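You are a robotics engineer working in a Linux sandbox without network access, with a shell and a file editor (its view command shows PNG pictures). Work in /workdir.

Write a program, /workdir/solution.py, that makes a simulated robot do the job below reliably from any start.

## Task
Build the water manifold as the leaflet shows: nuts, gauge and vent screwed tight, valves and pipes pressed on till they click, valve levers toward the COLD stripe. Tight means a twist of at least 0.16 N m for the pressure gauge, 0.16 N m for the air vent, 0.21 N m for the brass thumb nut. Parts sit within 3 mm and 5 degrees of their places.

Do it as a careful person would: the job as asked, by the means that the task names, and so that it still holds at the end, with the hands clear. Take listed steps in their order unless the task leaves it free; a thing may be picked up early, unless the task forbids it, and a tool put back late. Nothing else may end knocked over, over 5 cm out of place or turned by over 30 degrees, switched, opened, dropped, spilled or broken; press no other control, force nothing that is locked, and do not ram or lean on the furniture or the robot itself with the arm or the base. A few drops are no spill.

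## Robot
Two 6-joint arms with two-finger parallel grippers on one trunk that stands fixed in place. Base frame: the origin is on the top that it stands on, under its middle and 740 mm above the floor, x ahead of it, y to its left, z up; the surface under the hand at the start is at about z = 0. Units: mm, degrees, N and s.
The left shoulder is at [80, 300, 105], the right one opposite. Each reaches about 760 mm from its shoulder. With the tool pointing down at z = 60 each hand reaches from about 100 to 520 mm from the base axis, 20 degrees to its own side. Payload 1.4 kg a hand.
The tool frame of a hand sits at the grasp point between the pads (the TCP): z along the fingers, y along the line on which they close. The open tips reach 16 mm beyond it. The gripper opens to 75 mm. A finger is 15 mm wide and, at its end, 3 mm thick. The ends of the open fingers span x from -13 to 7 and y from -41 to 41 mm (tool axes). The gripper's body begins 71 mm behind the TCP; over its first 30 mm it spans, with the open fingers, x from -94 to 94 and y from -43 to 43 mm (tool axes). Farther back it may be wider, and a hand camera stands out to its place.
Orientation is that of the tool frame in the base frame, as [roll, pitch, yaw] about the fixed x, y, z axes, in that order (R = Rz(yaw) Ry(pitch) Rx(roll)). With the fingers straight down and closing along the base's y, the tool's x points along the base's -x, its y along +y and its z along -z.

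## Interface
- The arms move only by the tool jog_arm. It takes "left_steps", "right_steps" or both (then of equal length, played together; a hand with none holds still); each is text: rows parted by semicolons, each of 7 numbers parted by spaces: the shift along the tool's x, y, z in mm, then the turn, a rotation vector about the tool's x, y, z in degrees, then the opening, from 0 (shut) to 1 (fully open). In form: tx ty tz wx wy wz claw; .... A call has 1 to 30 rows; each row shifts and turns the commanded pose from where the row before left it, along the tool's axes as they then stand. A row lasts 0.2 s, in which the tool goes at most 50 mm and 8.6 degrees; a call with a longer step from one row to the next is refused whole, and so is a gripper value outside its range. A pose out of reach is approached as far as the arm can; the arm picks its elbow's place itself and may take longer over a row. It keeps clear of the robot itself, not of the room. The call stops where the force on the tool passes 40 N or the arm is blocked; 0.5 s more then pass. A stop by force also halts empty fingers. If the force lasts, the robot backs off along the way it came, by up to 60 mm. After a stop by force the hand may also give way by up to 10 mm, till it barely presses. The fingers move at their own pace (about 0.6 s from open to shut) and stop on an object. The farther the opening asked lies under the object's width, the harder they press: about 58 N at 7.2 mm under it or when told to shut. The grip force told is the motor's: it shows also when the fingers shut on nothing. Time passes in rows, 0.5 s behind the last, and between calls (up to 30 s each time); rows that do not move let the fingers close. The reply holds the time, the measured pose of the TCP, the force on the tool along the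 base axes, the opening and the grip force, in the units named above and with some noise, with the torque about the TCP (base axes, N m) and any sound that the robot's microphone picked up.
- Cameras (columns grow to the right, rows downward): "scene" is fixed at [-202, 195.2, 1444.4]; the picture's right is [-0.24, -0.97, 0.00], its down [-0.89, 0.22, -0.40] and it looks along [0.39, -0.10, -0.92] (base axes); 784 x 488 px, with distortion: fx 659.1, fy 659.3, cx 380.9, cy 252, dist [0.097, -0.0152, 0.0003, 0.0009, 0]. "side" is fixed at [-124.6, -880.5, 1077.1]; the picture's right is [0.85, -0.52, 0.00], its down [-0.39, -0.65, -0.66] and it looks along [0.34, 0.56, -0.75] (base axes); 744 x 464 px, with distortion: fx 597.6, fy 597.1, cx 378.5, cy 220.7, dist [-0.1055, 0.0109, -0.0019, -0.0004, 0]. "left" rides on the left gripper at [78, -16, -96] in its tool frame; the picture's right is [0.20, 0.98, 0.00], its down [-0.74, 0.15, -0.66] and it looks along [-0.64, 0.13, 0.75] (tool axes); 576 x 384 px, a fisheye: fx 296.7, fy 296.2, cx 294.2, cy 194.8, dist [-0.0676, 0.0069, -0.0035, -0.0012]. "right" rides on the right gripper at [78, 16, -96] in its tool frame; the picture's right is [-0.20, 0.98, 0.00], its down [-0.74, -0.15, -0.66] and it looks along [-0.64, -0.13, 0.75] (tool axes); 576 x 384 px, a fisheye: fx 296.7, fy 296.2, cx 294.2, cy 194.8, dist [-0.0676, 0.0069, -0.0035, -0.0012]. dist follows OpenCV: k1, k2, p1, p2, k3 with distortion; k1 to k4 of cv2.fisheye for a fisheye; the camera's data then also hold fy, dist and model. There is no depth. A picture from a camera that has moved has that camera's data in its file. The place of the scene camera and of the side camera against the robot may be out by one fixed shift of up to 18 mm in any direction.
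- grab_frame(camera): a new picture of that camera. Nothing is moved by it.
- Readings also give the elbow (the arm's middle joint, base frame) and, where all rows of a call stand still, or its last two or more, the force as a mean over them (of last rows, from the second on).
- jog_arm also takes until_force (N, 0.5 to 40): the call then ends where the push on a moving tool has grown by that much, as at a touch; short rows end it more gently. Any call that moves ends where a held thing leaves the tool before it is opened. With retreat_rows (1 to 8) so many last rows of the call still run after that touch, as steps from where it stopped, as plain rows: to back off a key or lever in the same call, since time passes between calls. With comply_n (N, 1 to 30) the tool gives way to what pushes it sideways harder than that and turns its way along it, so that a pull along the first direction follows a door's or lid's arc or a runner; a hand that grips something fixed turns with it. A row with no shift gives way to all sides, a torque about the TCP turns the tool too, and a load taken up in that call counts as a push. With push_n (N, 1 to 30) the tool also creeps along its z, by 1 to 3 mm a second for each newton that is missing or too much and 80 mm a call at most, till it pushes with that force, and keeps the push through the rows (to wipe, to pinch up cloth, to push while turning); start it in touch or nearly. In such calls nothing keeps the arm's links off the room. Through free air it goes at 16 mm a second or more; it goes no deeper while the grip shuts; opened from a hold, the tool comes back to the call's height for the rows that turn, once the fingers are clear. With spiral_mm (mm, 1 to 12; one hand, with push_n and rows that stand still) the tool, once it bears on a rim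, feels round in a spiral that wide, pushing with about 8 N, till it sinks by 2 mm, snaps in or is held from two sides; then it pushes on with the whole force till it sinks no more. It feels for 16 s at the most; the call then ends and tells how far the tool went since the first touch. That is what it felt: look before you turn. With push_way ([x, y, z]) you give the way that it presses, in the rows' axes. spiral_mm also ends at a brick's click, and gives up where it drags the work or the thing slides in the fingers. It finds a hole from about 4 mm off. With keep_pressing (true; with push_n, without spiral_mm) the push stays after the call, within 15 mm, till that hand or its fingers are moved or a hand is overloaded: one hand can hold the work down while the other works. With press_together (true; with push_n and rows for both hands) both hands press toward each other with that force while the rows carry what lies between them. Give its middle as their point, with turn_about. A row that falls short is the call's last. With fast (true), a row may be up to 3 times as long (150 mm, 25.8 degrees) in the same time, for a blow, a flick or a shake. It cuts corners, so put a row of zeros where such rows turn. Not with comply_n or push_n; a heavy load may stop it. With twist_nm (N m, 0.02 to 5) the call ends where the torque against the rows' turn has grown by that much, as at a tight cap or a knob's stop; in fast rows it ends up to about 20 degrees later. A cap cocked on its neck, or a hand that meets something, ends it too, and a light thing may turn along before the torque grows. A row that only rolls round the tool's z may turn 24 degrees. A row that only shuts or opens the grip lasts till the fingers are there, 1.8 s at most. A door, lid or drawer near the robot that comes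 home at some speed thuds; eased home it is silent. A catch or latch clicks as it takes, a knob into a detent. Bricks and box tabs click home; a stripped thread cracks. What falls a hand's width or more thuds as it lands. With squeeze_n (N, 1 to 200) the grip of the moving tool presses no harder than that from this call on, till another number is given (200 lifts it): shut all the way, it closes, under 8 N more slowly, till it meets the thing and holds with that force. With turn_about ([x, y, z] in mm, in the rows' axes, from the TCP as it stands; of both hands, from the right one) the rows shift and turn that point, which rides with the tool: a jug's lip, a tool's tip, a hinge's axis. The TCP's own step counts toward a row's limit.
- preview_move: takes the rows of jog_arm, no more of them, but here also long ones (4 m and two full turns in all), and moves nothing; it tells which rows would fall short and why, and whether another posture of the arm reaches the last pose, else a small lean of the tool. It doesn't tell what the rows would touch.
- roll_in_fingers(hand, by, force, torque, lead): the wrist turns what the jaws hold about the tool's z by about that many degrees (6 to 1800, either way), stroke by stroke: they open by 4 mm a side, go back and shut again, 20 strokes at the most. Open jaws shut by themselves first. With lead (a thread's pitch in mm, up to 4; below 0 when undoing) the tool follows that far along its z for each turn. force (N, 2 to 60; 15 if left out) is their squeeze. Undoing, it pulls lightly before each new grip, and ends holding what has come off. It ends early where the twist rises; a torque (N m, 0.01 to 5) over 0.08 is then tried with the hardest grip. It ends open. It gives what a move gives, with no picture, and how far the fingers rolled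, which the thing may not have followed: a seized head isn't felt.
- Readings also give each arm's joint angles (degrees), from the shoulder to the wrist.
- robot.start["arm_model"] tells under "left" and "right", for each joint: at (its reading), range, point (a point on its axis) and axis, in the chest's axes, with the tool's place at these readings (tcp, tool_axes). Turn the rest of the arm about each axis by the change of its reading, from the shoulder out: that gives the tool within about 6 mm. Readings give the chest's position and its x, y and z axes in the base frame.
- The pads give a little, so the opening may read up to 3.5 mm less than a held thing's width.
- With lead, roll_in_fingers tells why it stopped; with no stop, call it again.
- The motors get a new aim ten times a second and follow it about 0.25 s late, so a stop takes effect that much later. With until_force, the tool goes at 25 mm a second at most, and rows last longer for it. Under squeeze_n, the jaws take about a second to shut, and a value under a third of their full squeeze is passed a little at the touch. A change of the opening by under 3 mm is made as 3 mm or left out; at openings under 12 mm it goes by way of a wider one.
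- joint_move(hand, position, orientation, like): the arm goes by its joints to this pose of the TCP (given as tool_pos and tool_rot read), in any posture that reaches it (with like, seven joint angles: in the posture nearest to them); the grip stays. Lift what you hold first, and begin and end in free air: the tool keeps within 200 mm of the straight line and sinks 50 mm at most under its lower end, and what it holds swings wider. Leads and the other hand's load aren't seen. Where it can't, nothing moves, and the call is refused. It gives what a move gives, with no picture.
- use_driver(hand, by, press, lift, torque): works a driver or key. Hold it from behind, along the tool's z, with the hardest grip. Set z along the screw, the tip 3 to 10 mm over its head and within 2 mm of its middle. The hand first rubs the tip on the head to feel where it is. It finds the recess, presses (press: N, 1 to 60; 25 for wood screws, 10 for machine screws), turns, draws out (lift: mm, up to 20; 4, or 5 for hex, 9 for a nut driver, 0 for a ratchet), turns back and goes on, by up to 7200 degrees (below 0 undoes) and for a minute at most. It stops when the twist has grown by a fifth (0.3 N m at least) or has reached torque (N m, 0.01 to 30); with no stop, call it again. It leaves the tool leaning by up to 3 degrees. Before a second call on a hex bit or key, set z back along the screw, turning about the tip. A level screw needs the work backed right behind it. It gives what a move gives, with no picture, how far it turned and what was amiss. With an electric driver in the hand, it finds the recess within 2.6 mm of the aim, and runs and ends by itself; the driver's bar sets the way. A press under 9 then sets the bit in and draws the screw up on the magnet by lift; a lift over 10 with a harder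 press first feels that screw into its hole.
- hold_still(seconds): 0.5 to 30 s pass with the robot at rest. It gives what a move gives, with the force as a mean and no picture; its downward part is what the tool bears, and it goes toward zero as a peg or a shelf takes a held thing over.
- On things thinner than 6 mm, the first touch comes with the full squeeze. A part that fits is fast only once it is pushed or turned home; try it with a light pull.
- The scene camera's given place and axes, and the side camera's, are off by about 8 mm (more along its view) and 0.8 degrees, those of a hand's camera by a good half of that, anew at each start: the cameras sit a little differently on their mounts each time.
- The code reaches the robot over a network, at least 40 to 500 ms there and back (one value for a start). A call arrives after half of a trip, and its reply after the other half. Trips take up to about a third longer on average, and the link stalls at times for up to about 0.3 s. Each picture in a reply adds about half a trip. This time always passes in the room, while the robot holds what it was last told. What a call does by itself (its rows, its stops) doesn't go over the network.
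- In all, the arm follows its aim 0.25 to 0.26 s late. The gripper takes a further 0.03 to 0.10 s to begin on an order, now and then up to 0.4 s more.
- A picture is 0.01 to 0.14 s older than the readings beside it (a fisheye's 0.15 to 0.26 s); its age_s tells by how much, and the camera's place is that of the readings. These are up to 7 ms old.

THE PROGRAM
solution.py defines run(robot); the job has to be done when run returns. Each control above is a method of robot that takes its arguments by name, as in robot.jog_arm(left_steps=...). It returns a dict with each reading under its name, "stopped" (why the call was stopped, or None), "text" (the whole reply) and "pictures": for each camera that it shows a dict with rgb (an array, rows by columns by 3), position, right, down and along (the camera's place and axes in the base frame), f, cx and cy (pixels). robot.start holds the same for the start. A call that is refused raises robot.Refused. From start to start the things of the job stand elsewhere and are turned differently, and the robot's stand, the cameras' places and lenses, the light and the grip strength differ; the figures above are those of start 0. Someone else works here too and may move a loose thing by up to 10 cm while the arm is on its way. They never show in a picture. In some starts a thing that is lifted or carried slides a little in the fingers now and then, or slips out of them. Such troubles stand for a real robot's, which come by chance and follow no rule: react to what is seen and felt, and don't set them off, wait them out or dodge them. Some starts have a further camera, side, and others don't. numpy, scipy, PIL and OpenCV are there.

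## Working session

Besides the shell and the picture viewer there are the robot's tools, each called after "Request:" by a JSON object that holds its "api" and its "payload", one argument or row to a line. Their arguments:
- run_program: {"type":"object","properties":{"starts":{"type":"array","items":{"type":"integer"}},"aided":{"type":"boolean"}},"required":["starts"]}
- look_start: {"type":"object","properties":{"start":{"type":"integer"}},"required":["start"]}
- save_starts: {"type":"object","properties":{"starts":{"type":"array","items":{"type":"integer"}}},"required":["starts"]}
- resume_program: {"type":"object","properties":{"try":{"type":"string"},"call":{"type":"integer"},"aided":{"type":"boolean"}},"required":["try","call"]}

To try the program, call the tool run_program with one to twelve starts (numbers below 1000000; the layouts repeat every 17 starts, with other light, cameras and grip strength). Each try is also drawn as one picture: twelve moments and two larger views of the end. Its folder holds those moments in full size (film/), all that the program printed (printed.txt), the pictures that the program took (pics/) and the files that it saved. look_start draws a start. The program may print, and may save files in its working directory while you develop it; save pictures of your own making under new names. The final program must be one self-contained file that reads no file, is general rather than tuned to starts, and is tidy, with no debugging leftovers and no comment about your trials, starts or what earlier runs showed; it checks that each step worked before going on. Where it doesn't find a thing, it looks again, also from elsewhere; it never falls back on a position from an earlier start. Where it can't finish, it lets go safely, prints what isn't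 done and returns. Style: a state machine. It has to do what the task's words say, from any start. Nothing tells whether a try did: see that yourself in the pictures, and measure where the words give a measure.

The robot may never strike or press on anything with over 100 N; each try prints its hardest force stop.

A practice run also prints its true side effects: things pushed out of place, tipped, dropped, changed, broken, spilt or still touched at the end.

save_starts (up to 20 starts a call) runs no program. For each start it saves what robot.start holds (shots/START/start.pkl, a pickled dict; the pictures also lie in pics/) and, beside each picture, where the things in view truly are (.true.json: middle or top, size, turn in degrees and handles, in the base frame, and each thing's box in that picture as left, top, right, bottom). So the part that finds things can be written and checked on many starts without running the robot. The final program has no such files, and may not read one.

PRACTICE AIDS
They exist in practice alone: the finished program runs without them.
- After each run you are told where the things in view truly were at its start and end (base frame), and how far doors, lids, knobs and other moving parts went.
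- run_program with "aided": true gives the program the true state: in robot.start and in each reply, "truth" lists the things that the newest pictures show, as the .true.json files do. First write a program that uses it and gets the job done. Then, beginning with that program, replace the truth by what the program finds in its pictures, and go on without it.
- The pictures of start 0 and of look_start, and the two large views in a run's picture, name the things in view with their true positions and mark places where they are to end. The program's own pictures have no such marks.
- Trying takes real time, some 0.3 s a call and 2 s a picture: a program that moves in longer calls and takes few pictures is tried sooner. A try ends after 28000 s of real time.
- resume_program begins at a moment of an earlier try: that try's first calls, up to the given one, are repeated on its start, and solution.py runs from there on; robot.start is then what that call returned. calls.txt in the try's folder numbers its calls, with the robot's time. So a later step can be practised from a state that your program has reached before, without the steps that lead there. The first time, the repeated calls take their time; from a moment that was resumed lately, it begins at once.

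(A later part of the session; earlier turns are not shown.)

View /workdir/v/a.png

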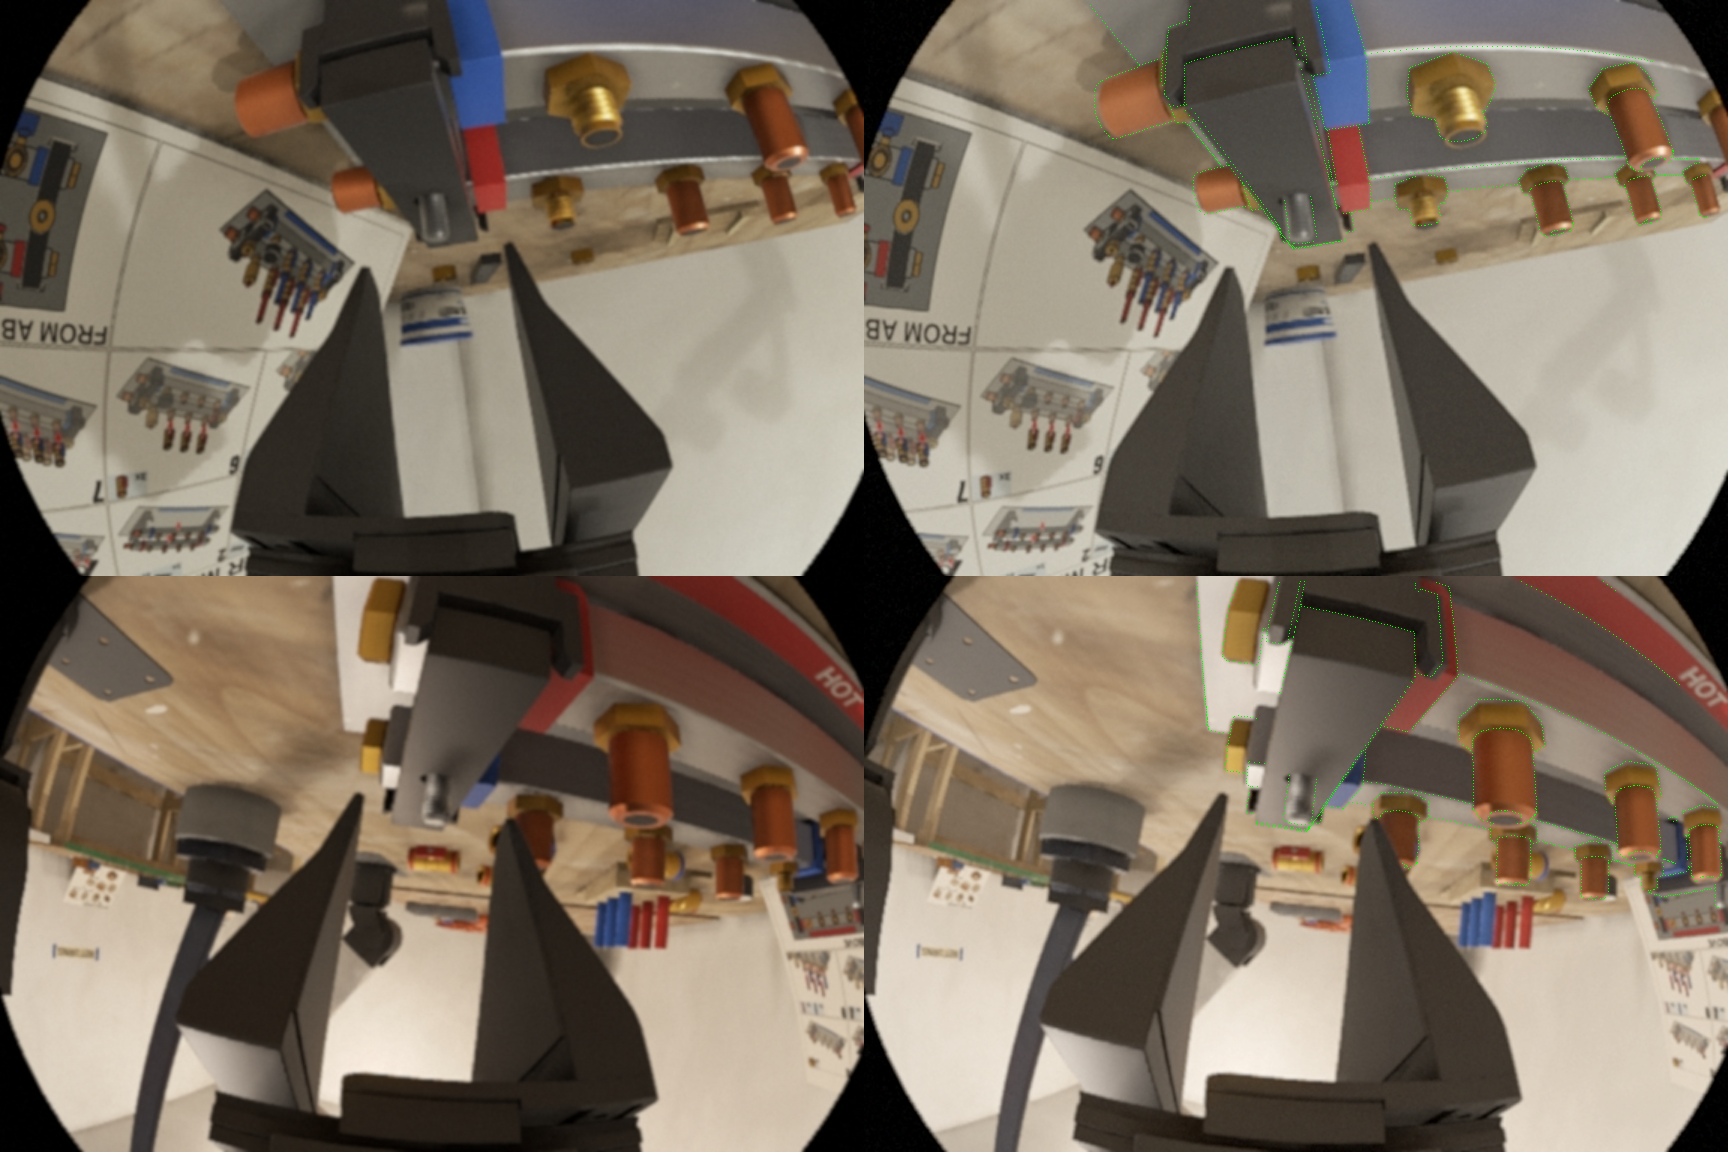

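```bash
cd /workdir; cat src/10_skills.py; cat src/08_bench.py
```

```text
# ------------------------------------------------------------------- moving, looking, gripping

SLIDES = np.array([twist([x, 0, z, 0, angle, 0])
                   for x, z, angle in grid(range(-9, 10, 3), range(-6, 16, 3), range(-24, 25, 6))])


@dataclass
class Hold:
    """A part between the fingers of a hand, with its pose in the tool's frame and how well it shows.

    Until it has been seen there, it may also sit in one of the poses maybe.
    """
    hand: Hand
    part: Part
    grasp: np.ndarray
    width: float
    score: float = 1.0
    span: float = 0.0
    maybe: tuple = ()

    @property
    def pose(self):
        return self.hand.tool @ self.grasp

    @property
    def empty(self):
        return self.hand.width < 0.5 * self.width

    def tool_for(self, pose):
        return pose @ inv(self.grasp)


class Crew:
    """Both hands at the bench. Only one is busy at a time, while the other waits high up."""

    def __init__(self, robot):
        self.robot, self.bench = robot, Bench()
        self.hands = [Hand(robot, name) for name in SIDE]
        self.busy, self.hold, self.floor = self.hands[0], None, 130.0
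        self.chance, self.plate_confirmed = np.random.default_rng(0), False

    def other(self, hand):
        return self.hands[hand is self.hands[0]]

    def terrain(self, hand, without=()):
        return Terrain(self.bench.heights(without), hand.arm, self.floor)

    def load(self, hand):
        return apply(self.hold.grasp, self.hold.part.kind.hull) if self.hold and self.hold.hand is hand else None

    def go(self, hand, q, opening=None):
        """Takes an arm to a posture by a free way, where its fingers are to have the given opening.

        An arm that has been waiting is anchored first, since any stop changes the commanded poses of both.
        """
        if q is not PARKED:
            self.park(self.other(hand))
            if hand is not self.busy:
                hand.anchor()
            self.busy = hand
        terrain, load = self.terrain(hand), self.load(hand)
        if opening is not None and (terrain.admits(hand.q[None], opening, NEAR)[0] or opening < hand.opening):
            hand.opening = opening
        width = round(hand.width) if load is not None else hand.opening
        path = find_path(terrain, hand.q, q, width, load)
        if path is None:
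            raise Setback(f"the {hand.name} arm has no free way")
        hand.follow(path, lambda postures: terrain.admits(postures, width, ROOMY, load), 80 if load is None else 42)
        if opening is not None and hand.opening != opening:
            hand.set_opening(opening)

    def park(self, hand):
        if np.abs(hand.q - PARKED).max() > 8:
            self.go(hand, PARKED)

    def go_above(self, hand, tool, opening=None):
        """Goes to just short of a pose that is to be reached with a run-up. Empty fingers open fully if they can."""
        q = hand.joints_for(tool, -1.0) - DOWNWARD * FRICTION_LEAD * RUN_UP[0]
        q = np.clip(q, LIMITS[:, 0] + 1.5, LIMITS[:, 1] - 1.5)
        if opening is not None and self.terrain(hand).admits(q[None], FULL_OPENING, NEAR)[0]:
            opening = FULL_OPENING
        self.go(hand, q, opening)

    def go_and_face(self, hands, target, distances, steepness, bearing=None):
        """Points the camera of the first of these hands that can at a target, and returns that hand."""
        heights = self.bench.heights()
        for distance, hand in itertools.product(distances, hands):
            q, steep = viewpoints(hand.arm, target, distance)
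            load, terrain = self.load(hand), Terrain(heights, hand.arm, self.floor)
            ok = terrain.admits(q, FULL_OPENING, WIDE, load) & (hand.arm.room(q) > 4) & (steep < 62)
            if ok.any():
                q, eyes = q[ok], (hand.arm.frames(q[ok])[-1] @ hand.mount)[:, :3, 3]
                sight = target + unit(eyes - target)[:, None] * np.arange(40, 160, 10)[:, None]
                cost = (8 * np.abs(steep[ok] - steepness) + 0.1 * travel_cost(q, hand.q)
                        + 400 * (heights[cells(sight[..., :2])] > sight[..., 2]).any(1)
                        + 120 * ~terrain.admits(q, FULL_OPENING, ROOMY, load))
                if bearing is not None:
                    cost += 4 * np.abs(wrap(heading(target - eyes) - heading(target - shoulder(hand.side)) - bearing))
                for posture in q[np.argsort(cost)][:12:4]:
                    if find_path(terrain, hand.q, posture, FULL_OPENING, load) is not None:
                        self.go(hand, posture, FULL_OPENING if load is None else None)
                        return hand
        return None

    def go_exploring(self):
        """Takes a camera to where it sees most of what is of interest. Returns its hand, if there is any such."""
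        chart, heights, best = self.bench.chart, self.bench.heights(), (1.2, None, None)
        interest = cv2.blur(chart.interest * (heights[::CHART_STEP, ::CHART_STEP] < 170), (4, 4))[::4, ::4]
        points, weights = CHART[::4, ::4][interest > 0.04], interest[interest > 0.04] ** 1.5
        for hand in self.hands if len(points) else ():
            q = np.vstack([self.chance.uniform([-110, -40, 30, 0, 30, -115], [110, 50, 140, 86, 150, 115], (2500, 6)),
                           viewpoints(hand.arm, points[weights.argmax()], 300)[0][::3]])
            q = q[Terrain(heights, hand.arm, self.floor).admits(q, FULL_OPENING, ROOMY)][-900:]
            if len(q):
                gains = hand.coverage(q, points) @ weights
                gains /= 1 + travel_cost(q, hand.q) / 3000 + 0.5 * (hand is not self.busy)
                best = max(best, (gains.max(), hand, q[gains.argmax()]), key=lambda option: option[0])
        _, hand, q = best
        if hand is not None:
            chart.interest *= 1 - 0.5 * np.vstack([hand.coverage(q[None], row) for row in CHART])
            self.go(hand, q, FULL_OPENING)
        return hand

    def overview(self, picture):
        """The view of the fixed camera, in which the robot is left out."""
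        view = View(picture, given_pose(picture), wood_tone([picture["rgb"]]))
        view.cover = [(STAND, np.eye(4))] + [body for hand in self.hands for body in arm_bodies(hand.side, hand.q)]
        return view

    def view_of(self, hand, picture, q, slack):
        view = hand.view_of(picture, q, slack)
        view.cover += [(STAND, np.eye(4)), *arm_bodies(-hand.side, PARKED)]
        return view

    def look(self, hand):
        """A new view from a hand's camera, in which a part that the hand holds has been found anew."""
        view = self.view_of(hand, hand.picture(), hand.q, hand.slack)
        if self.load(hand) is not None:
            self.feel(view)
            view.cover.append((self.hold.part.kind.solids, self.hold.pose))
        return view

    def feel(self, view):
        """Measures how the held part sits between the fingers, where it may have slid."""
        hold, kind, tool = self.hold, self.hold.part.kind, self.hold.hand.tool
        if hold.empty:
            raise Setback(f"the {kind.name} has slipped out")
        others = self.bench.bodies()

        def fitted(pose):
            lever = np.eye(6)
            lever[:3, 3:] = np.radians(np.cross(np.eye(3), apply(inv(pose), tool[:3, 3])).T)
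            prior = lever.T @ belief(pose, (2.0, 0.6, 2.0), (1.5, 2.0, 1.5 if kind.radius > 50 else 3.0), tool) @ lever
            return fit(view, kind.solids, pose, prior, others, (12, 7, 4, 2, 2))

        found = max((fitted(tool @ grasp) for grasp in (hold.grasp, *hold.maybe)), key=lambda each: each.score)
        if found.score < min(hold.score - 0.08, 0.55):
            poses = tool @ SLIDES @ hold.grasp
            votes = Evidence(view).weigh(kind, poses)[0][:, 0]
            slid = max((fitted(pose) for pose in poses[np.argsort(-votes)[:9:3]]), key=lambda each: each.score)
            found = slid if slid.score > found.score + 0.08 else found
        hold.grasp, hold.score, hold.maybe = inv(tool) @ found.pose, found.score, ()

    def take(self, part, plan, terrain):
        """From just above a part, goes down, shuts the fingers on it and lifts it."""
        kind, hand, width = part.kind, plan.hand, plan.width
        planned = part.askew(plan.skew) @ plan.hold
        tool, above = shift(z=-part.sunk) @ planned, hovering(hand.arm, planned, top_of(kind, part.pose))
        hand.opening = widest_opening(terrain, planned, width)
        if part.failures % 2 and not plan.makeshift:
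            hand.opening = min(hand.opening, opening_for(width, NARROW_GAP + 2))
        hand.settle(above, 2.0)
        stopped = hand.glide(tool) or hand.tool[2, 3] - tool[2, 3] > 3 and hand.glide(tool)
        blocked = bool(stopped) or hand.tool[2, 3] - tool[2, 3] > 5
        off = untwist(inv(hand.tool) @ tool) * [1, 0, 1, 0, 1, 0]
        if not blocked:
            hand.set_opening(0)
        if blocked or not -5 < hand.width - width < 4 + 3 * plan.makeshift:
            part.quality = 0.0
            self.withdraw(hand, widest_opening(terrain, planned, max(width, hand.width * (not blocked))), above)
            raise Setback(f"the fingers did not get hold of the {kind.name}")
        self.bench.loose.remove(part)
        self.hold = Hold(hand, part, twist(off) @ inv(plan.hold), hand.width)
        self.hold.maybe = (twist(off) @ inv(planned) @ part.pose,) if plan.skew.any() else ()
        hand.carry(kind.weight, apply(self.hold.grasp, kind.middle))
        clear = lifted(tool, draw_of(part)) if part.hole else above
        part.hole, part.handled = None, True
        if hand.glide(clear, 12, rest=True):
            raise Setback(f"the {kind.name} does not come up")

    def drag(self, hand, part, tools):
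        """Draws a part along with shut fingers that run through these poses."""
        before, after = leaned(hand.arm, shift(z=top_of(part.kind, part.pose) + 12) @ tools[[0, -1]])
        self.go(hand, hand.joints_for(before, 0.0), 0)
        part.move(shift(*0.85 * (tools[-1] - tools[0])[:3, 3]) @ part.pose, 0.0)
        part.handled = True
        if not hand.glide(tools[0], 6):
            hand.sweep(tools, 2.0)
        hand.glide(after, rest=True)

    def withdraw(self, hand, opening, above):
        """Opens the fingers gently and lifts them clear."""
        hand.relax()
        hand.set_opening(opening)
        hand.carry(0.0, np.zeros(3))
        hand.glide(above, 10, rest=True)

    def release(self, without=()):
        """Lets go of the held part where it is."""
        hand, kind, width, pose = self.hold.hand, self.hold.part.kind, self.hold.width, self.hold.pose
        self.hold = None
        opening = widest_opening(self.terrain(hand, without), lifted(hand.tool, GRIP_SLACK), width)
        self.withdraw(hand, opening, hovering(hand.arm, hand.tool, top_of(kind, pose)))

    def let_go(self):
        """Lowers a part that is still held onto whatever is under it, and opens the fingers."""
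        if self.hold is not None:
            hand, part = self.hold.hand, self.hold.part
            points = apply(self.hold.pose, part.kind.hull)
            fall = (points[:, 2] - self.bench.heights()[cells(points[:, :2])]).min()
            with contextlib.suppress(Setback):
                hand.glide(shift(z=-max(fall, 0)) @ hand.tool, 10)
            part.move(self.hold.pose, 0.0)
            self.bench.loose.append(part)
            self.release([part])

    def set_down(self, pose, rest):
        """Takes the held part to a pose on the table, after a look that the place is free, and lets go."""
        hold, hand, part = self.hold, self.hold.hand, self.hold.part
        self.go_above(hand, leaned(hand.arm, lifted(hold.tool_for(pose), 12)))
        self.bench.absorb(self.look(hand), 260)
        if grown(self.bench.heights(), 8)[cells(apply(pose, part.kind.hull)[:, :2])].max() > 1:
            raise Setback(f"the place for the {part.kind.name} is not free")
        hand.settle(lifted(hold.tool_for(pose), 7), 4.5)
        hand.glide(lifted(hold.tool_for(pose), -1.5), 4)
        stays = np.allclose(pose, rest)
        part.move(shift(*(hold.pose - pose)[:2, 3]) @ rest, SURE if stays else 0.0)
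        self.bench.loose.append(part)
        self.release([part])


# --------------------------------------------------------------------- what is on the table

CHART_STEP = 4
CHART = np.dstack([map_places()[::CHART_STEP, ::CHART_STEP], np.zeros(np.array(MAP_SHAPE) // CHART_STEP)])
OWN_SPACE = (CHART[..., 0] < 440) & (np.abs(CHART[..., 1]) < 390)
SURE = 0.45
LOOK_NOISE = np.diag([0.8, 0.8, 0.8, 0.4, 0.4, 0.4]) ** 2


def merged(*estimates):
    """The pose and the information that several pairs of pose and information come to."""
    base = estimates[0][0]
    total = sum(information for _, information in estimates)
    pull = sum(information @ untwist(inv(base) @ T) for T, information in estimates)
    return base @ twist(np.linalg.solve(total + 1e-3 * np.eye(6), pull)), total


@dataclass(eq=False)
class Part:
    """A loose part, and what the looks since it last moved have told about its pose.

    Where the last look had it sunk into the table, it is the arm that is off by as much. A bar's
    backing is how much more of its outline has been seen this way round than end for end.
    """
    kind: Kind
    pose: np.ndarray
    quality: float = 0.0
    hole: tuple = None
    failures: int = 0
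    sunk: float = 0.0
    backing: float = 0.0
    handled: bool = False
    information: np.ndarray = field(default_factory=lambda: np.zeros((6, 6)))

    @property
    def centre(self):
        return apply(self.pose, self.kind.middle)

    @property
    def body(self):
        return self.kind.solids, self.pose

    def askew(self, skew):
        """The pose to which fingers that come a little askew, by this rotation vector, turn the part."""
        pose = turned_about(self.centre, skew) @ self.pose
        lowest = [apply(T, self.kind.hull)[:, 2].min() for T in (self.pose, pose)]
        return shift(z=0.6 * (lowest[0] - lowest[1])) @ pose

    def move(self, pose, quality):
        self.pose, self.quality, self.sunk, self.information = pose, quality, 0.0, np.zeros((6, 6))

    def turn_by(self, symmetry):
        """Describes the same place of the part in another of its equal frames."""
        R = np.kron(np.eye(2), symmetry[:3, :3])
        R[:3, 3:] = np.radians(np.cross(symmetry[:3, 3], symmetry[:3, :3].T).T)
        self.pose, self.information = self.pose @ symmetry, R.T @ self.information @ R

    def turn_toward(self, pose, frames):
        poses = self.pose @ frames
        turns = [gap(T, pose)[1] for T in poses] + 2 * angle_between(poses[:, :3, 2], pose[:3, 2])
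        self.turn_by(frames[turns.argmin()])

    def update(self, sighting):
        kind, pose, told = self.kind, sighting.pose, sighting.fit.information
        estimates = [(pose, told @ np.linalg.inv(np.eye(6) + LOOK_NOISE @ told) + belief(pose, 30, 15))]
        distance, angle = gap(self.pose, pose)
< truncated lines 310-322 >
...r this part and another one, or a sighting, claim the same room."""
        if CLAMP in (self.kind, other.kind) and NUT in (self.kind, other.kind):
            return False
        mine = apply(self.pose, self.kind.middle + 0.6 * (self.kind.hull - self.kind.middle))
        theirs = apply(other.pose, other.kind.middle + 0.6 * (other.kind.hull - other.kind.middle))
        return norm(mine[:, None] - theirs).min() < 5


@dataclass(frozen=True)
class Joint:
    """How a part goes onto its seat. Heights are those of its foot above the seat.

    Out of line it first touches at the height entry; within the radius play it slips on. Led to the
    height probe, it is felt to be on if it gets below the height caught. A part that is laid is
    pushed by its bias along the plate's x, so that clamps stay off the coloured bands of the bars.
    A thread takes so many degrees and so much travel, and is then tried with a twist well over tight.
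    """
    way: str
    entry: float
    probe: float
    caught: float
    play: float
    twist: float = 0.0
    degrees: float = 1.0
    travel: float = 0.0
    bias: float = 0.0


@dataclass(eq=False)
class Step:
    """One part of the leaflet. It is placed once the part is on its seat, and done once it is fast."""
    panel: int
    kind: Kind
    seat: np.ndarray
    joint: Joint
    carrier: "Step" = None
    placed: bool = False
    snug: bool = False
    fast: bool = False
    done: bool = False
    failures: int = 0
    fastenings: int = 0
    turned: float = 0.0
    skew: float = 0.0

    @property
    def flaw(self):
        """What the part has still to become, if anything."""
        return "fitted" if not self.placed else "fast" if not self.fast else "straight" * int(abs(self.skew) > 5)

    @property
    def rise(self):
        """How high the part still stands above its seat, by the turns that it has had."""
        return 0.0 if self.fast else self.joint.travel * max(1 - self.turned / self.joint.degrees, 0.0)

    def solids(self):
        return [solid.placed(self.seat) for solid in self.kind.solids]


def leaflet():
    rows, ends = ((RED, BAR_Y), (BLUE, -BAR_Y)), (-SADDLE_X, SADDLE_X)
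    bars = {colour: Step(2, BARS[colour], shift(0, y, 13.7), Joint("lay", 27, 11, 19.5, 2.0, bias=0.6))
            for colour, y in rows}
    clamps = [Step(3, CLAMP, shift(x, 0, 41.8), Joint("lay", 25, 11, 16.5, 1.3, bias=2.5 * np.sign(x))) for x in ends]
    nuts = [Step(4, NUT, shift(x, 0, 53.8), Joint("screw", 13, 4, 8.2, 1.3, 0.36, 2190, 7.4)) for x in ends]
    nipple = Joint("screw", 11.5, 1, 8.6, 1.8, 0.4, 1068, 4.4)
    fittings = [Step(5, kind, shift(NIPPLE_X, y, 48), nipple, bars[colour])
                for kind, (colour, y) in zip((VENT, GAUGE), rows)]
    valves = [Step(6 + (colour == BLUE), VALVES[colour], shift(x, y, 48), Joint("press", 19.5, 7, 13.5, 2.5),
                   bars[colour]) for colour, y in rows for x in STUB_XS]
    pipes = [Step(8, PIPES[valve.kind.solids[1].colour], shift(z=35) @ valve.seat, Joint("press", 21, 8, 13.5, 1.5),
                  valve) for valve in valves]
    return [*bars.values(), *clamps, *nuts, *fittings, *valves, *pipes]


class Chart:
    """Where the table has been seen to be bare, where it is blocked, and where a look may be worthwhile."""

    def __init__(self):
        self.seen, self.wood, self.ridges = np.zeros((3, *CHART.shape[:2]))
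        self.stood_on = np.zeros(CHART.shape[:2], bool)
        self.interest = 1.0 * in_workspace(CHART)

    def note(self, view, bodies, weight=1.0):
        uv = view.project(CHART)
        shows = view.inside(uv, 8) & (sample(view.mask(bodies + view.cover, 5).astype(np.uint8), uv) == 0)
        trust = weight * shows * (unit(view.eye - CHART)[..., 2] - 0.35).clip(0)
        mm = view.focal[0] / max(view.eye[2], 250)
        light = np.log(cv2.GaussianBlur(view.rgb[..., 1].astype(np.float32), (0, 0), 1.8 * mm) + 4)
        grooves = cv2.morphologyEx(light, cv2.MORPH_BLACKHAT, square(2 * round(7 * mm) + 1))
        self.seen += trust
        self.wood += trust * (view.colours(uv)[..., WOOD] > 0.5)
        self.ridges += trust * sample(cv2.GaussianBlur(np.minimum(grooves, 0.4), (0, 0), 5.5 * mm), uv)
        self.interest *= 1 - 0.9 * shows * sight_value(view.eye, CHART)

    def mark(self, bodies):
        """Notes that what hides the table here is no wall, and forgets what has been taken for the table."""
        fresh = (grown(height_map(bodies), 20)[::CHART_STEP, ::CHART_STEP] > 0) & ~self.stood_on
        self.seen[fresh] = self.wood[fresh] = self.ridges[fresh] = 0
        self.stood_on |= fresh

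    def bare(self, speckled=False):
        """Where there is nothing but table. Specks and thin lines on it are mostly grain or shadow."""
        known = self.stood_on | (self.seen > 0)
        rough = ((self.wood < 0.6 * self.seen) | (self.ridges > 0.07 * self.seen)).astype(np.uint8)
        if speckled:
            rough &= cv2.dilate(cv2.morphologyEx(rough, cv2.MORPH_OPEN, square(3)), square(5))
        return known & (rough == 0)

    def blocked(self):
        """The leaflet, the walls and any other wide stretch that is not seen to be table."""
        other = (~OWN_SPACE & ~self.stood_on & (self.wood <= 0.6 * self.seen)).astype(np.uint8)
        return cv2.morphologyEx(cv2.morphologyEx(other, cv2.MORPH_CLOSE, square(3)), cv2.MORPH_OPEN, square(7)) > 0

    def walls(self):
        """Heights of what blocks the table. They rise away from the robot, as a leaning leaflet does."""
        blocked = self.blocked()
        total = np.cumsum(blocked, 0)
        run = total - np.maximum.accumulate(np.where(blocked, 0, total), 0)
        heights = np.where(blocked, 40 + 1.7 * run * CHART_STEP * CELL, 0)
        return np.kron(heights, np.ones((CHART_STEP, CHART_STEP))).astype(np.float32)

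    def wonder(self, place, radius):
        """Makes a look round a place worthwhile."""
        self.interest = np.maximum(self.interest, np.exp(-norm(CHART[..., :2] - place[:2]) / radius))


class Bench:
    """The plate with what has been built on it, the rack and the loose parts."""

    def __init__(self):
        self.plate, self.rack, self.loose, self.steps = None, None, [], leaflet()
        self.chart, self.dropped, self.mishaps, self.leeway = Chart(), set(), [], 0.0

    def assembly(self, without=()):
        """The solids of the plate and of all that is on it, in the plate's frame."""
        return PLATE.solids + [solid for step in self.steps if step.placed and step not in without
                               for solid in step.solids]

    def built(self, without=()):
        return [] if self.plate is None else [(self.assembly(without), self.plate)]

    def bodies(self, without=()):
        rack = [] if self.rack is None else [(RACK_WOOD, self.rack)]
        return self.built(without) + rack + [part.body for part in self.loose if part not in without]

    def heights(self, without=()):
        """The height map of all but some loose parts or a step, in which things are slimmer by the leeway."""
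        return np.maximum(-grown(-height_map(self.bodies(without)), self.leeway), self.chart.walls())

    def parts(self, kind):
        return [part for part in self.loose if part.kind is kind]

    def lacking(self, kind, quality=0.0):
        """How many more parts of a kind are needed than have been seen that well.

        One that has escaped the fingers time and again may be a mere shadow, and is left out for a while.
        """
        return (sum(step.kind is kind and not step.placed for step in self.steps)
                - sum(part.quality >= quality and (part.handled or part.failures % 4 < 3) for part in self.parts(kind)))

    def lose(self, part):
        self.loose.remove(part)
        self.chart.wonder(part.centre, 110)

    def drop(self, kind, place):
        self.dropped.add(kind)
        self.chart.wonder(place, 130)

    def on_plate(self, part):
        return (np.abs(apply(inv(self.plate), part.centre)[:2]) < (185, 95)).all()

    def absorb(self, view, reach):
        """Brings the known parts within reach of a view up to date, adds new ones, and returns both."""
        self.dropped = {kind for kind in self.dropped if self.lacking(kind, SURE) > 0}
        evidence = Evidence(view)
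        if self.dropped or any(self.on_plate(part) and not part.hole for part in self.loose):
            evidence.explain(self.built())
        else:
            evidence.hide(view.mask(self.built(), 3))
        seen, doubted = self.find_rack(evidence, reach), {}
        for part in sorted((part for part in self.loose if not part.hole), key=lambda part: -part.kind.radius):
            sighting = Sighting(evidence, part.kind, Fit(part.pose, None))
            if sighting.visible > 0.3 and norm(part.centre - view.eye) < reach + part.kind.radius:
                sighting = examine(evidence, part.kind, part.pose, self.bodies([part]))
                if not sighting.confirms(part):
                    doubted[part] = sighting
                    continue
                part.update(sighting)
                seen.append(part)
            evidence.hide(view.mask([part.body], 3))
        others = self.built() + [part.body for part in seen]
        needed = [step.kind for step in self.steps if not step.placed]
        pipes = [kind for kind in PIPES.values() if kind in self.dropped or kind in (part.kind for part in doubted)]
        odd = [part for part in doubted if part.failures or part.handled and not part.kind.resting(part.pose)[1]]
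        fallen = (self.dropped | {part.kind for part in odd}) - set(BARS.values())
        ground = -grown(-height_map(self.bodies(doubted)), 5)
        for kinds in (BARS.values(), SMALL_KINDS + pipes):
            wanted = [kind for kind in kinds if kind in needed]
            for sighting in recognise(evidence, wanted, others, reach, fallen, ground):
                seen += self.admit(sighting, doubted)
        for part, sighting in doubted.items():
            if part in self.loose and part not in seen:
                if sighting.refuted:
                    self.lose(part)
                elif sighting.clear and sighting.quality > 0.6 * part.quality:
                    part.update(sighting)
                    seen.append(part)
        seen = [part for part in seen if part in self.loose]
        for part in seen:
            if part.kind in BARS.values():
                self.find_inlet(evidence, part)
        self.chart.mark(self.bodies([part for part in self.loose if part.quality < SURE and not part.hole]))
        self.chart.note(view, self.bodies())
        return seen

    def admit(self, sighting, doubted):
        """Takes in a newly recognised part, unless one that has been seen better is in its place."""
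        rivals = [part for part in self.loose if part.clashes_with(sighting)]
        if any(part.quality > 1.2 * sighting.quality and not (part in doubted and doubted[part].refuted)
               for part in rivals):
            return []
        if any(step.placed and Part(step.kind, self.plate @ step.seat).clashes_with(sighting)
               for step in self.steps if step.kind not in BARS.values() or sighting.kind not in self.dropped):
            return []
        strays = [part for part, doubt in doubted.items()
                  if part.handled and doubt.refuted and norm(part.centre - sighting.centre) < 120]
        known = [part for part in rivals + strays if part.kind is sighting.kind]
        part = known[0] if known else Part(sighting.kind, sighting.pose)
        self.loose = [other for other in self.loose if other not in (*rivals, part)] + [part]
        doubted.pop(part, None)
        before = part.pose
        part.move(sighting.pose, 0.0)
        part.update(sighting)
        if part.handled or part.backing:
            part.turn_toward(before, part.kind.likenesses)
        return [part]

    def find_inlet(self, evidence, bar):
        """Weighs one more look at which end of a bar is its inlet."""
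        kept, flipped = (examine(evidence, bar.kind, T, self.bodies([bar]), (5, 3, 2)).fit
                         for T in bar.pose @ bar.kind.likenesses)
        bar.backing += kept.score * kept.count - flipped.score * flipped.count
        if bar.backing < 0:
            bar.turn_by(bar.kind.over)
            bar.backing *= -1

    def find_top(self, part):
        """Settles which side is the top of a clamp, nut or pipe, which look the same either way up.

        A clamp that is found on its edge has tipped off its nearest neighbour, with its top away from that.
        """
        top, ways = part.pose[:3, 2], [other.centre - part.centre for other in self.loose if other is not part]
        tipped = part.kind is CLAMP and not part.handled and abs(top[2]) < 0.5 and ways
        if part.kind in (CLAMP, NUT, *PIPES.values()) and (top @ min(ways, key=norm) > 0 if tipped else top[2] < -0.5):
            part.turn_by(part.kind.over)

    def find_rack(self, evidence, reach):
        """Places the rack by the pipes that are still in it, and returns these if they are seen."""
        racked = [part for part in self.loose if part.hole]
        holes = RACK_HOLES if self.rack is None else tuple(sorted(part.hole for part in racked))
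        if not holes:
            return []
        kind, view, sighting = rack_kind(holes), evidence.view, None
        others = self.built() + [part.body for part in self.loose if not part.hole]
        if self.rack is not None:
            sighting = Sighting(evidence, kind, Fit(self.rack, None))
            if sighting.visible > 0.4 and norm(self.rack[:3, 3] - view.eye) < reach + 80:
                prior = belief(self.rack, (15, 15, 2), (0.5, 0.5, 2))
                sighting = Sighting(evidence, kind, fit(view, kind.solids, self.rack, prior, others, (10, 6, 3, 2)))
            elif racked[0].quality > 0:
                evidence.hide(view.mask([part.body for part in racked], 4))
                return []
        if sighting is None or sighting.fit.count == 0 or sighting.share < 0.2:
            if sighting is not None and sighting.fit.count and sighting.refuted and racked[0].quality > 0:
                self.chart.wonder(self.rack[:3, 3], 110)
                for part in racked:
                    part.quality = 0.0
            sighting = next((found for found in recognise(evidence, [kind], others, reach + 80)
                             if found.visible > 0.9), None)
        if sighting is None or not sighting.clear:
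            return []
        if self.rack is None:
            racked = [Part(PIPES[hole[0]], sighting.pose, hole=hole) for hole in holes]
            self.loose += racked
        self.rack = levelled(sighting.pose)
        for part in racked:
            part.move(self.rack @ shift(*part.hole[1:], 8), max(sighting.quality, SURE))
            part.sunk = -sighting.pose[2, 3]
        evidence.hide(view.mask([part.body for part in racked], 3))
        return racked
```

```bash
cd /workdir; for d in runs/023_*; do echo "== $d"; grep '##' $d/say.txt | cut -c1-150; done | head -150
```

```text
== runs/023_start358
[322]   ## Setback the clamp is not made out 
== runs/023_start359
[574]   ## Setback the gauge is not made out 
[576]   ## Setback the gauge is not made out 
[586]   ## Setback the gauge is not made out 
[605]   ## Setback the gauge is not made out 
[1630]   ## Setback the left arm did not get there: stopped in row 7 (left hand): the held thing left the tool; the commanded pose is now the measured
[1734]   ## Setback the blue valve does not come up 
[2034]   ## Setback the blue pipe does not go onto its seat 
== runs/023_start360
[1358]   ## Setback there is no way to grip the red valve 
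[1622]   ## Setback the fingers did not get hold of the blue valve 
== runs/023_start362
[943]   ## Setback the right arm did not get there: stopped in row 5 (right hand): the held thing left the tool; the commanded pose is now the measure
[1504]   ## Setback the blue valve does not come up 
[1532]   ## Setback the left arm did not get there: it is out of reach 
[1538]   ## Setback the left arm did not get there: it is out of reach 
== runs/023_start363
[414]   ## Setback the fingers did not get hold of the clamp 
== runs/023_start365
[245]   ## Setback the left arm would meet the robot 
[245]   ## Setback the left arm would meet the robot 
[412]   ## Setback the fingers did not get hold of the clamp 
[677]   ## Setback the left arm would meet the robot 
[686]   ## Setback the nut is not made out 
[686]   ## Setback the left arm would meet the robot 
[686]   ## Setback the left arm would meet the robot 
[686]   ## Setback the left arm would meet the robot 
[695]   ## Setback the left arm would meet the robot 
[702]   ## Setback the left arm would meet the robot 
[705]   ## Setback the left arm would meet the robot 
== runs/023_start366
[293]   ## Setback the clamp does not go onto its seat 
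[321]   ## Setback the clamp does not go onto its seat 
[349]   ## Setback the clamp does not go onto its seat 
[1318]   ## Setback the right arm would meet the robot 
[1348]   ## Setback the right hand does not come to rest where it should 
== runs/023_start367
[504]   ## Setback the clamp does not go onto its seat 
[534]   ## Setback the clamp does not go onto its seat 
[607]   ## Setback the nut does not go onto its seat 
[636]   ## Setback the nut does not go onto its seat 
[1456]   ## Setback the red valve does not come up 
[1864]   ## Setback the right arm would meet the robot 
== runs/023_start368
[388]   ## Setback the clamp is not on its seat 
[439]   ## Setback the clamp is not made out 
[444]   ## Setback the clamp is not made out 
[680]   ## Setback the fingers did not get hold of the clamp 
[894]   ## Setback the clamp is not made out 
[914]   ## Setback the clamp is not made out 
[932]   ## Setback the clamp is not made out 
[1066]   ## Setback the gauge is not made out 
[1068]   ## Setback the gauge is not made out 
[1296]   ## Setback the clamp is not made out 
== runs/023_start369
== runs/023_start371
[675]   ## Setback the gauge is not made out 
[678]   ## Setback the gauge is not made out 
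[1242]   ## Setback the red valve does not come up 
[1496]   ## Setback the right arm would meet the robot 
[1506]   ## Setback the blue valve is not made out 
[1571]   ## Setback the right hand met something 
== runs/023_start373
[153]   ## Setback the red bar does not come up 
[274]   ## Setback the fingers did not get hold of the clamp 
[327]   ## Setback the fingers did not get hold of the clamp 
[1266]   ## Setback the red valve does not come up 
[1412]   ## Setback the blue valve does not come up 
```

```bash
cd /workdir; awk -F'[][]' '$2>=650 && $2<=740' runs/023_start365/say.txt | cut -c1-220; echo ......; awk -F'[][]' '$2>=235 && $2<=256' runs/023_start365/say.txt | cut -c1-220
```

```text
[651]    ! ['screw_down', 'stroke', 'sweep'] stopped in row 14 (left hand): the torque grew by the amount asked; the commanded pose is now the measured one
[651]    stroke lag 34.8 off [2.0, 0.7, 0.2] w 25.1 turned 2194 M -0.01 {'twist_nm': 0.36} stopped in row 14 (left hand): the torque grew by the amount
[659]    ! ['screw_down', 'stroke', 'sweep'] stopped in row 13 (left hand): the torque grew by the amount asked; the commanded pose is now the measured one
[659]    stroke lag 34.5 off [2.5, 1.3, 0.9] w 24.9 turned 2215 M -0.01 {'twist_nm': 0.36} stopped in row 13 (left hand): the torque grew by the amount
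[662] CHECK 5:nut 
[662]    #69 seat [('assembly', 0.52, 732)] [-0.5, -0.2, 1.5, 0.1, 0.0, -0.1]
[662]    placed? fit 0.64 n60 share 0.86 vis 1.00 [0.6, -0.1, -0.5, 0.0, 0.1, 0.3] turned 2237 fast True
[662] INSPECT 4:nut ([116.6, 394.1, 7.3], 0.59)
[670]    anchor False
[670] PICK 4:nut ([120.9, 401.1, 6.9], 0.86)
[670]    route left grip 5  tilt 0 finish 5 onward 5
[675] PICK 4:nut ([120.1, 397.6, 6.9], 0.86)
[675]    route left grip 4  tilt 5 finish 10 onward 10
[677] PICK 4:nut ([119.0, 396.1, 6.9], 0.86)
[677]    route left grip 4  tilt 5 finish 10 onward 10
[677]   ## Setback the left arm would meet the robot 
[677] Setback in state PICK: the left arm would meet the robot
[677] RECOVER 4:nut 
[682] SEARCH left lacking ['nut'] -> CHOOSE
[682] SEARCH left lacking ['nut'] -> INSPECT
[682]    stock vent [336, -431, 15] 0.68, red valve [294, -230, 11] 0.63, blue valve [585, -246, 11] 0.63, gauge [545, -366, 17] 0.69, red valve [207, -336, 11] 0.56, blue valve [394, -127, 11] 0.56, nut [120, 395, 7] 0.
[682] INSPECT 4:nut ([119.8, 394.5, 6.9], 0.86)
[686]   ## Setback the nut is not made out 
[686] Setback in state INSPECT: the nut is not made out
[686] RECOVER 4:nut 
[686] INSPECT 4:nut ([119.8, 394.5, 6.9], 0.86)
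[686]   ## Setback the left arm would meet the robot 
[686] Setback in state INSPECT: the left arm would meet the robot
[686] RECOVER 4:nut 
[686] INSPECT 4:nut ([119.8, 394.5, 6.9], 0.86)
[686]   ## Setback the left arm would meet the robot 
[686] Setback in state INSPECT: the left arm would meet the robot
[686] RECOVER 4:nut 
[686] INSPECT 4:nut ([119.8, 394.5, 6.9], 0.86)
[686]   ## Setback the left arm would meet the robot 
[686] Setback in state INSPECT: the left arm would meet the robot
[686] RECOVER 4:nut 
[686] SEARCH left lacking ['nut'] -> INSPECT
[686]    stock vent [336, -431, 15] 0.68, red valve [294, -230, 11] 0.63, blue valve [585, -246, 11] 0.63, gauge [545, -366, 17] 0.69, red valve [207, -336, 11] 0.56, blue valve [394, -127, 11] 0.56, nut [120, 395, 7] 0.
[686] INSPECT 4:nut ([119.8, 394.5, 6.9], 0.86)
[689] PICK 4:nut ([120.1, 394.5, 6.9], 0.86)
[689]    route left grip 1  tilt 30 finish 999 onward 19
[695]   ## Setback the left arm would meet the robot 
[695] Setback in state PICK: the left arm would meet the robot
[695] RECOVER 4:nut 
[695] INSPECT 4:nut ([117.2, 395.2, 6.9], 0.95)
[702] PICK 4:nut ([119.8, 394.4, 6.9], 0.95)
[702]    route left grip 1  tilt 30 finish 999 onward 19
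[702]   ## Setback the left arm would meet the robot 
[702] Setback in state PICK: the left arm would meet the robot
[702] RECOVER 4:nut 
[702] INSPECT 4:nut ([119.8, 394.4, 6.9], 0.95)
[705] PICK 4:nut ([120.5, 394.8, 6.9], 0.95)
[705]    route left grip 1  tilt 30 finish 999 onward 19
[705]   ## Setback the left arm would meet the robot 
[705] Setback in state PICK: the left arm would meet the robot
[705] RECOVER 4:nut 
[705] INSPECT 4:nut ([120.5, 394.8, 6.9], 0.95)
[711]    anchor False
[716] PICK 4:nut ([120.5, 394.8, 6.9], 0.95)
[716]    route left grip 2 [-6.5, 11.3, 12.0] tilt 31 finish 999 onward 19
[722]    anchor False
[735]    #80 took q0.95 [118.2, 394.9, 6.9] width 25.3 F [0.5, -1.0, -2.6]
[735] CARRY 4:nut 
[735]    #81 feel 0.84 [-1.2, 0.6, 1.4] [-13.9, -8.7, 7.6]
[735]    stop at [290.0, -40.0, 0.0]
......
[240] SEARCH left lacking ['blue bar'] -> CHOOSE
[240] SEARCH left lacking ['blue bar'] -> INSPECT
[240]    stock vent [336, -431, 15] 0.68, red valve [294, -230, 11] 0.63, blue valve [585, -246, 11] 0.63, gauge [545, -366, 17] 0.69, red valve [207, -336, 11] 0.56, blue valve [394, -127, 11] 0.56, clamp [450, 410, 11]
[240] INSPECT 1:blue bar ([478.8, 403.1, 7.1], 0.7)
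[245] SEARCH left lacking ['blue bar'] -> INSPECT
[245]    stock vent [336, -431, 15] 0.68, red valve [294, -230, 11] 0.63, blue valve [585, -246, 11] 0.63, gauge [545, -366, 17] 0.69, red valve [207, -336, 11] 0.56, blue valve [394, -127, 11] 0.56, clamp [450, 412, 11]
[245] INSPECT 1:blue bar ([117.3, 392.5, 7.7], 0.54)
[245]   ## Setback the left arm would meet the robot 
[245] Setback in state INSPECT: the left arm would meet the robot
[245] RECOVER 1:blue bar 
[245] SEARCH left lacking ['blue bar'] -> INSPECT
[245]    stock vent [336, -431, 15] 0.68, red valve [294, -230, 11] 0.63, blue valve [585, -246, 11] 0.63, gauge [545, -366, 17] 0.69, red valve [207, -336, 11] 0.56, blue valve [394, -127, 11] 0.56, clamp [450, 412, 11]
[245] INSPECT 1:blue bar ([117.3, 392.5, 7.7], 0.54)
[245]   ## Setback the left arm would meet the robot 
[245] Setback in state INSPECT: the left arm would meet the robot
[245] RECOVER 1:blue bar 
[245] SEARCH left lacking ['blue bar'] -> INSPECT
[245]    stock vent [336, -431, 15] 0.68, red valve [294, -230, 11] 0.63, blue valve [585, -246, 11] 0.63, gauge [545, -366, 17] 0.69, red valve [207, -336, 11] 0.56, blue valve [394, -127, 11] 0.56, clamp [450, 412, 11]
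[245] INSPECT 1:blue bar ([452.0, 137.6, 7.0], 0.44)
[250] INSPECT 1:blue bar ([398.0, 85.9, 28.5], 0.7)
[255] PICK 1:blue bar ([397.3, 85.6, 27.4], 0.7)
[255]    route left grip 24  tilt 0 finish 2 onward 2
```

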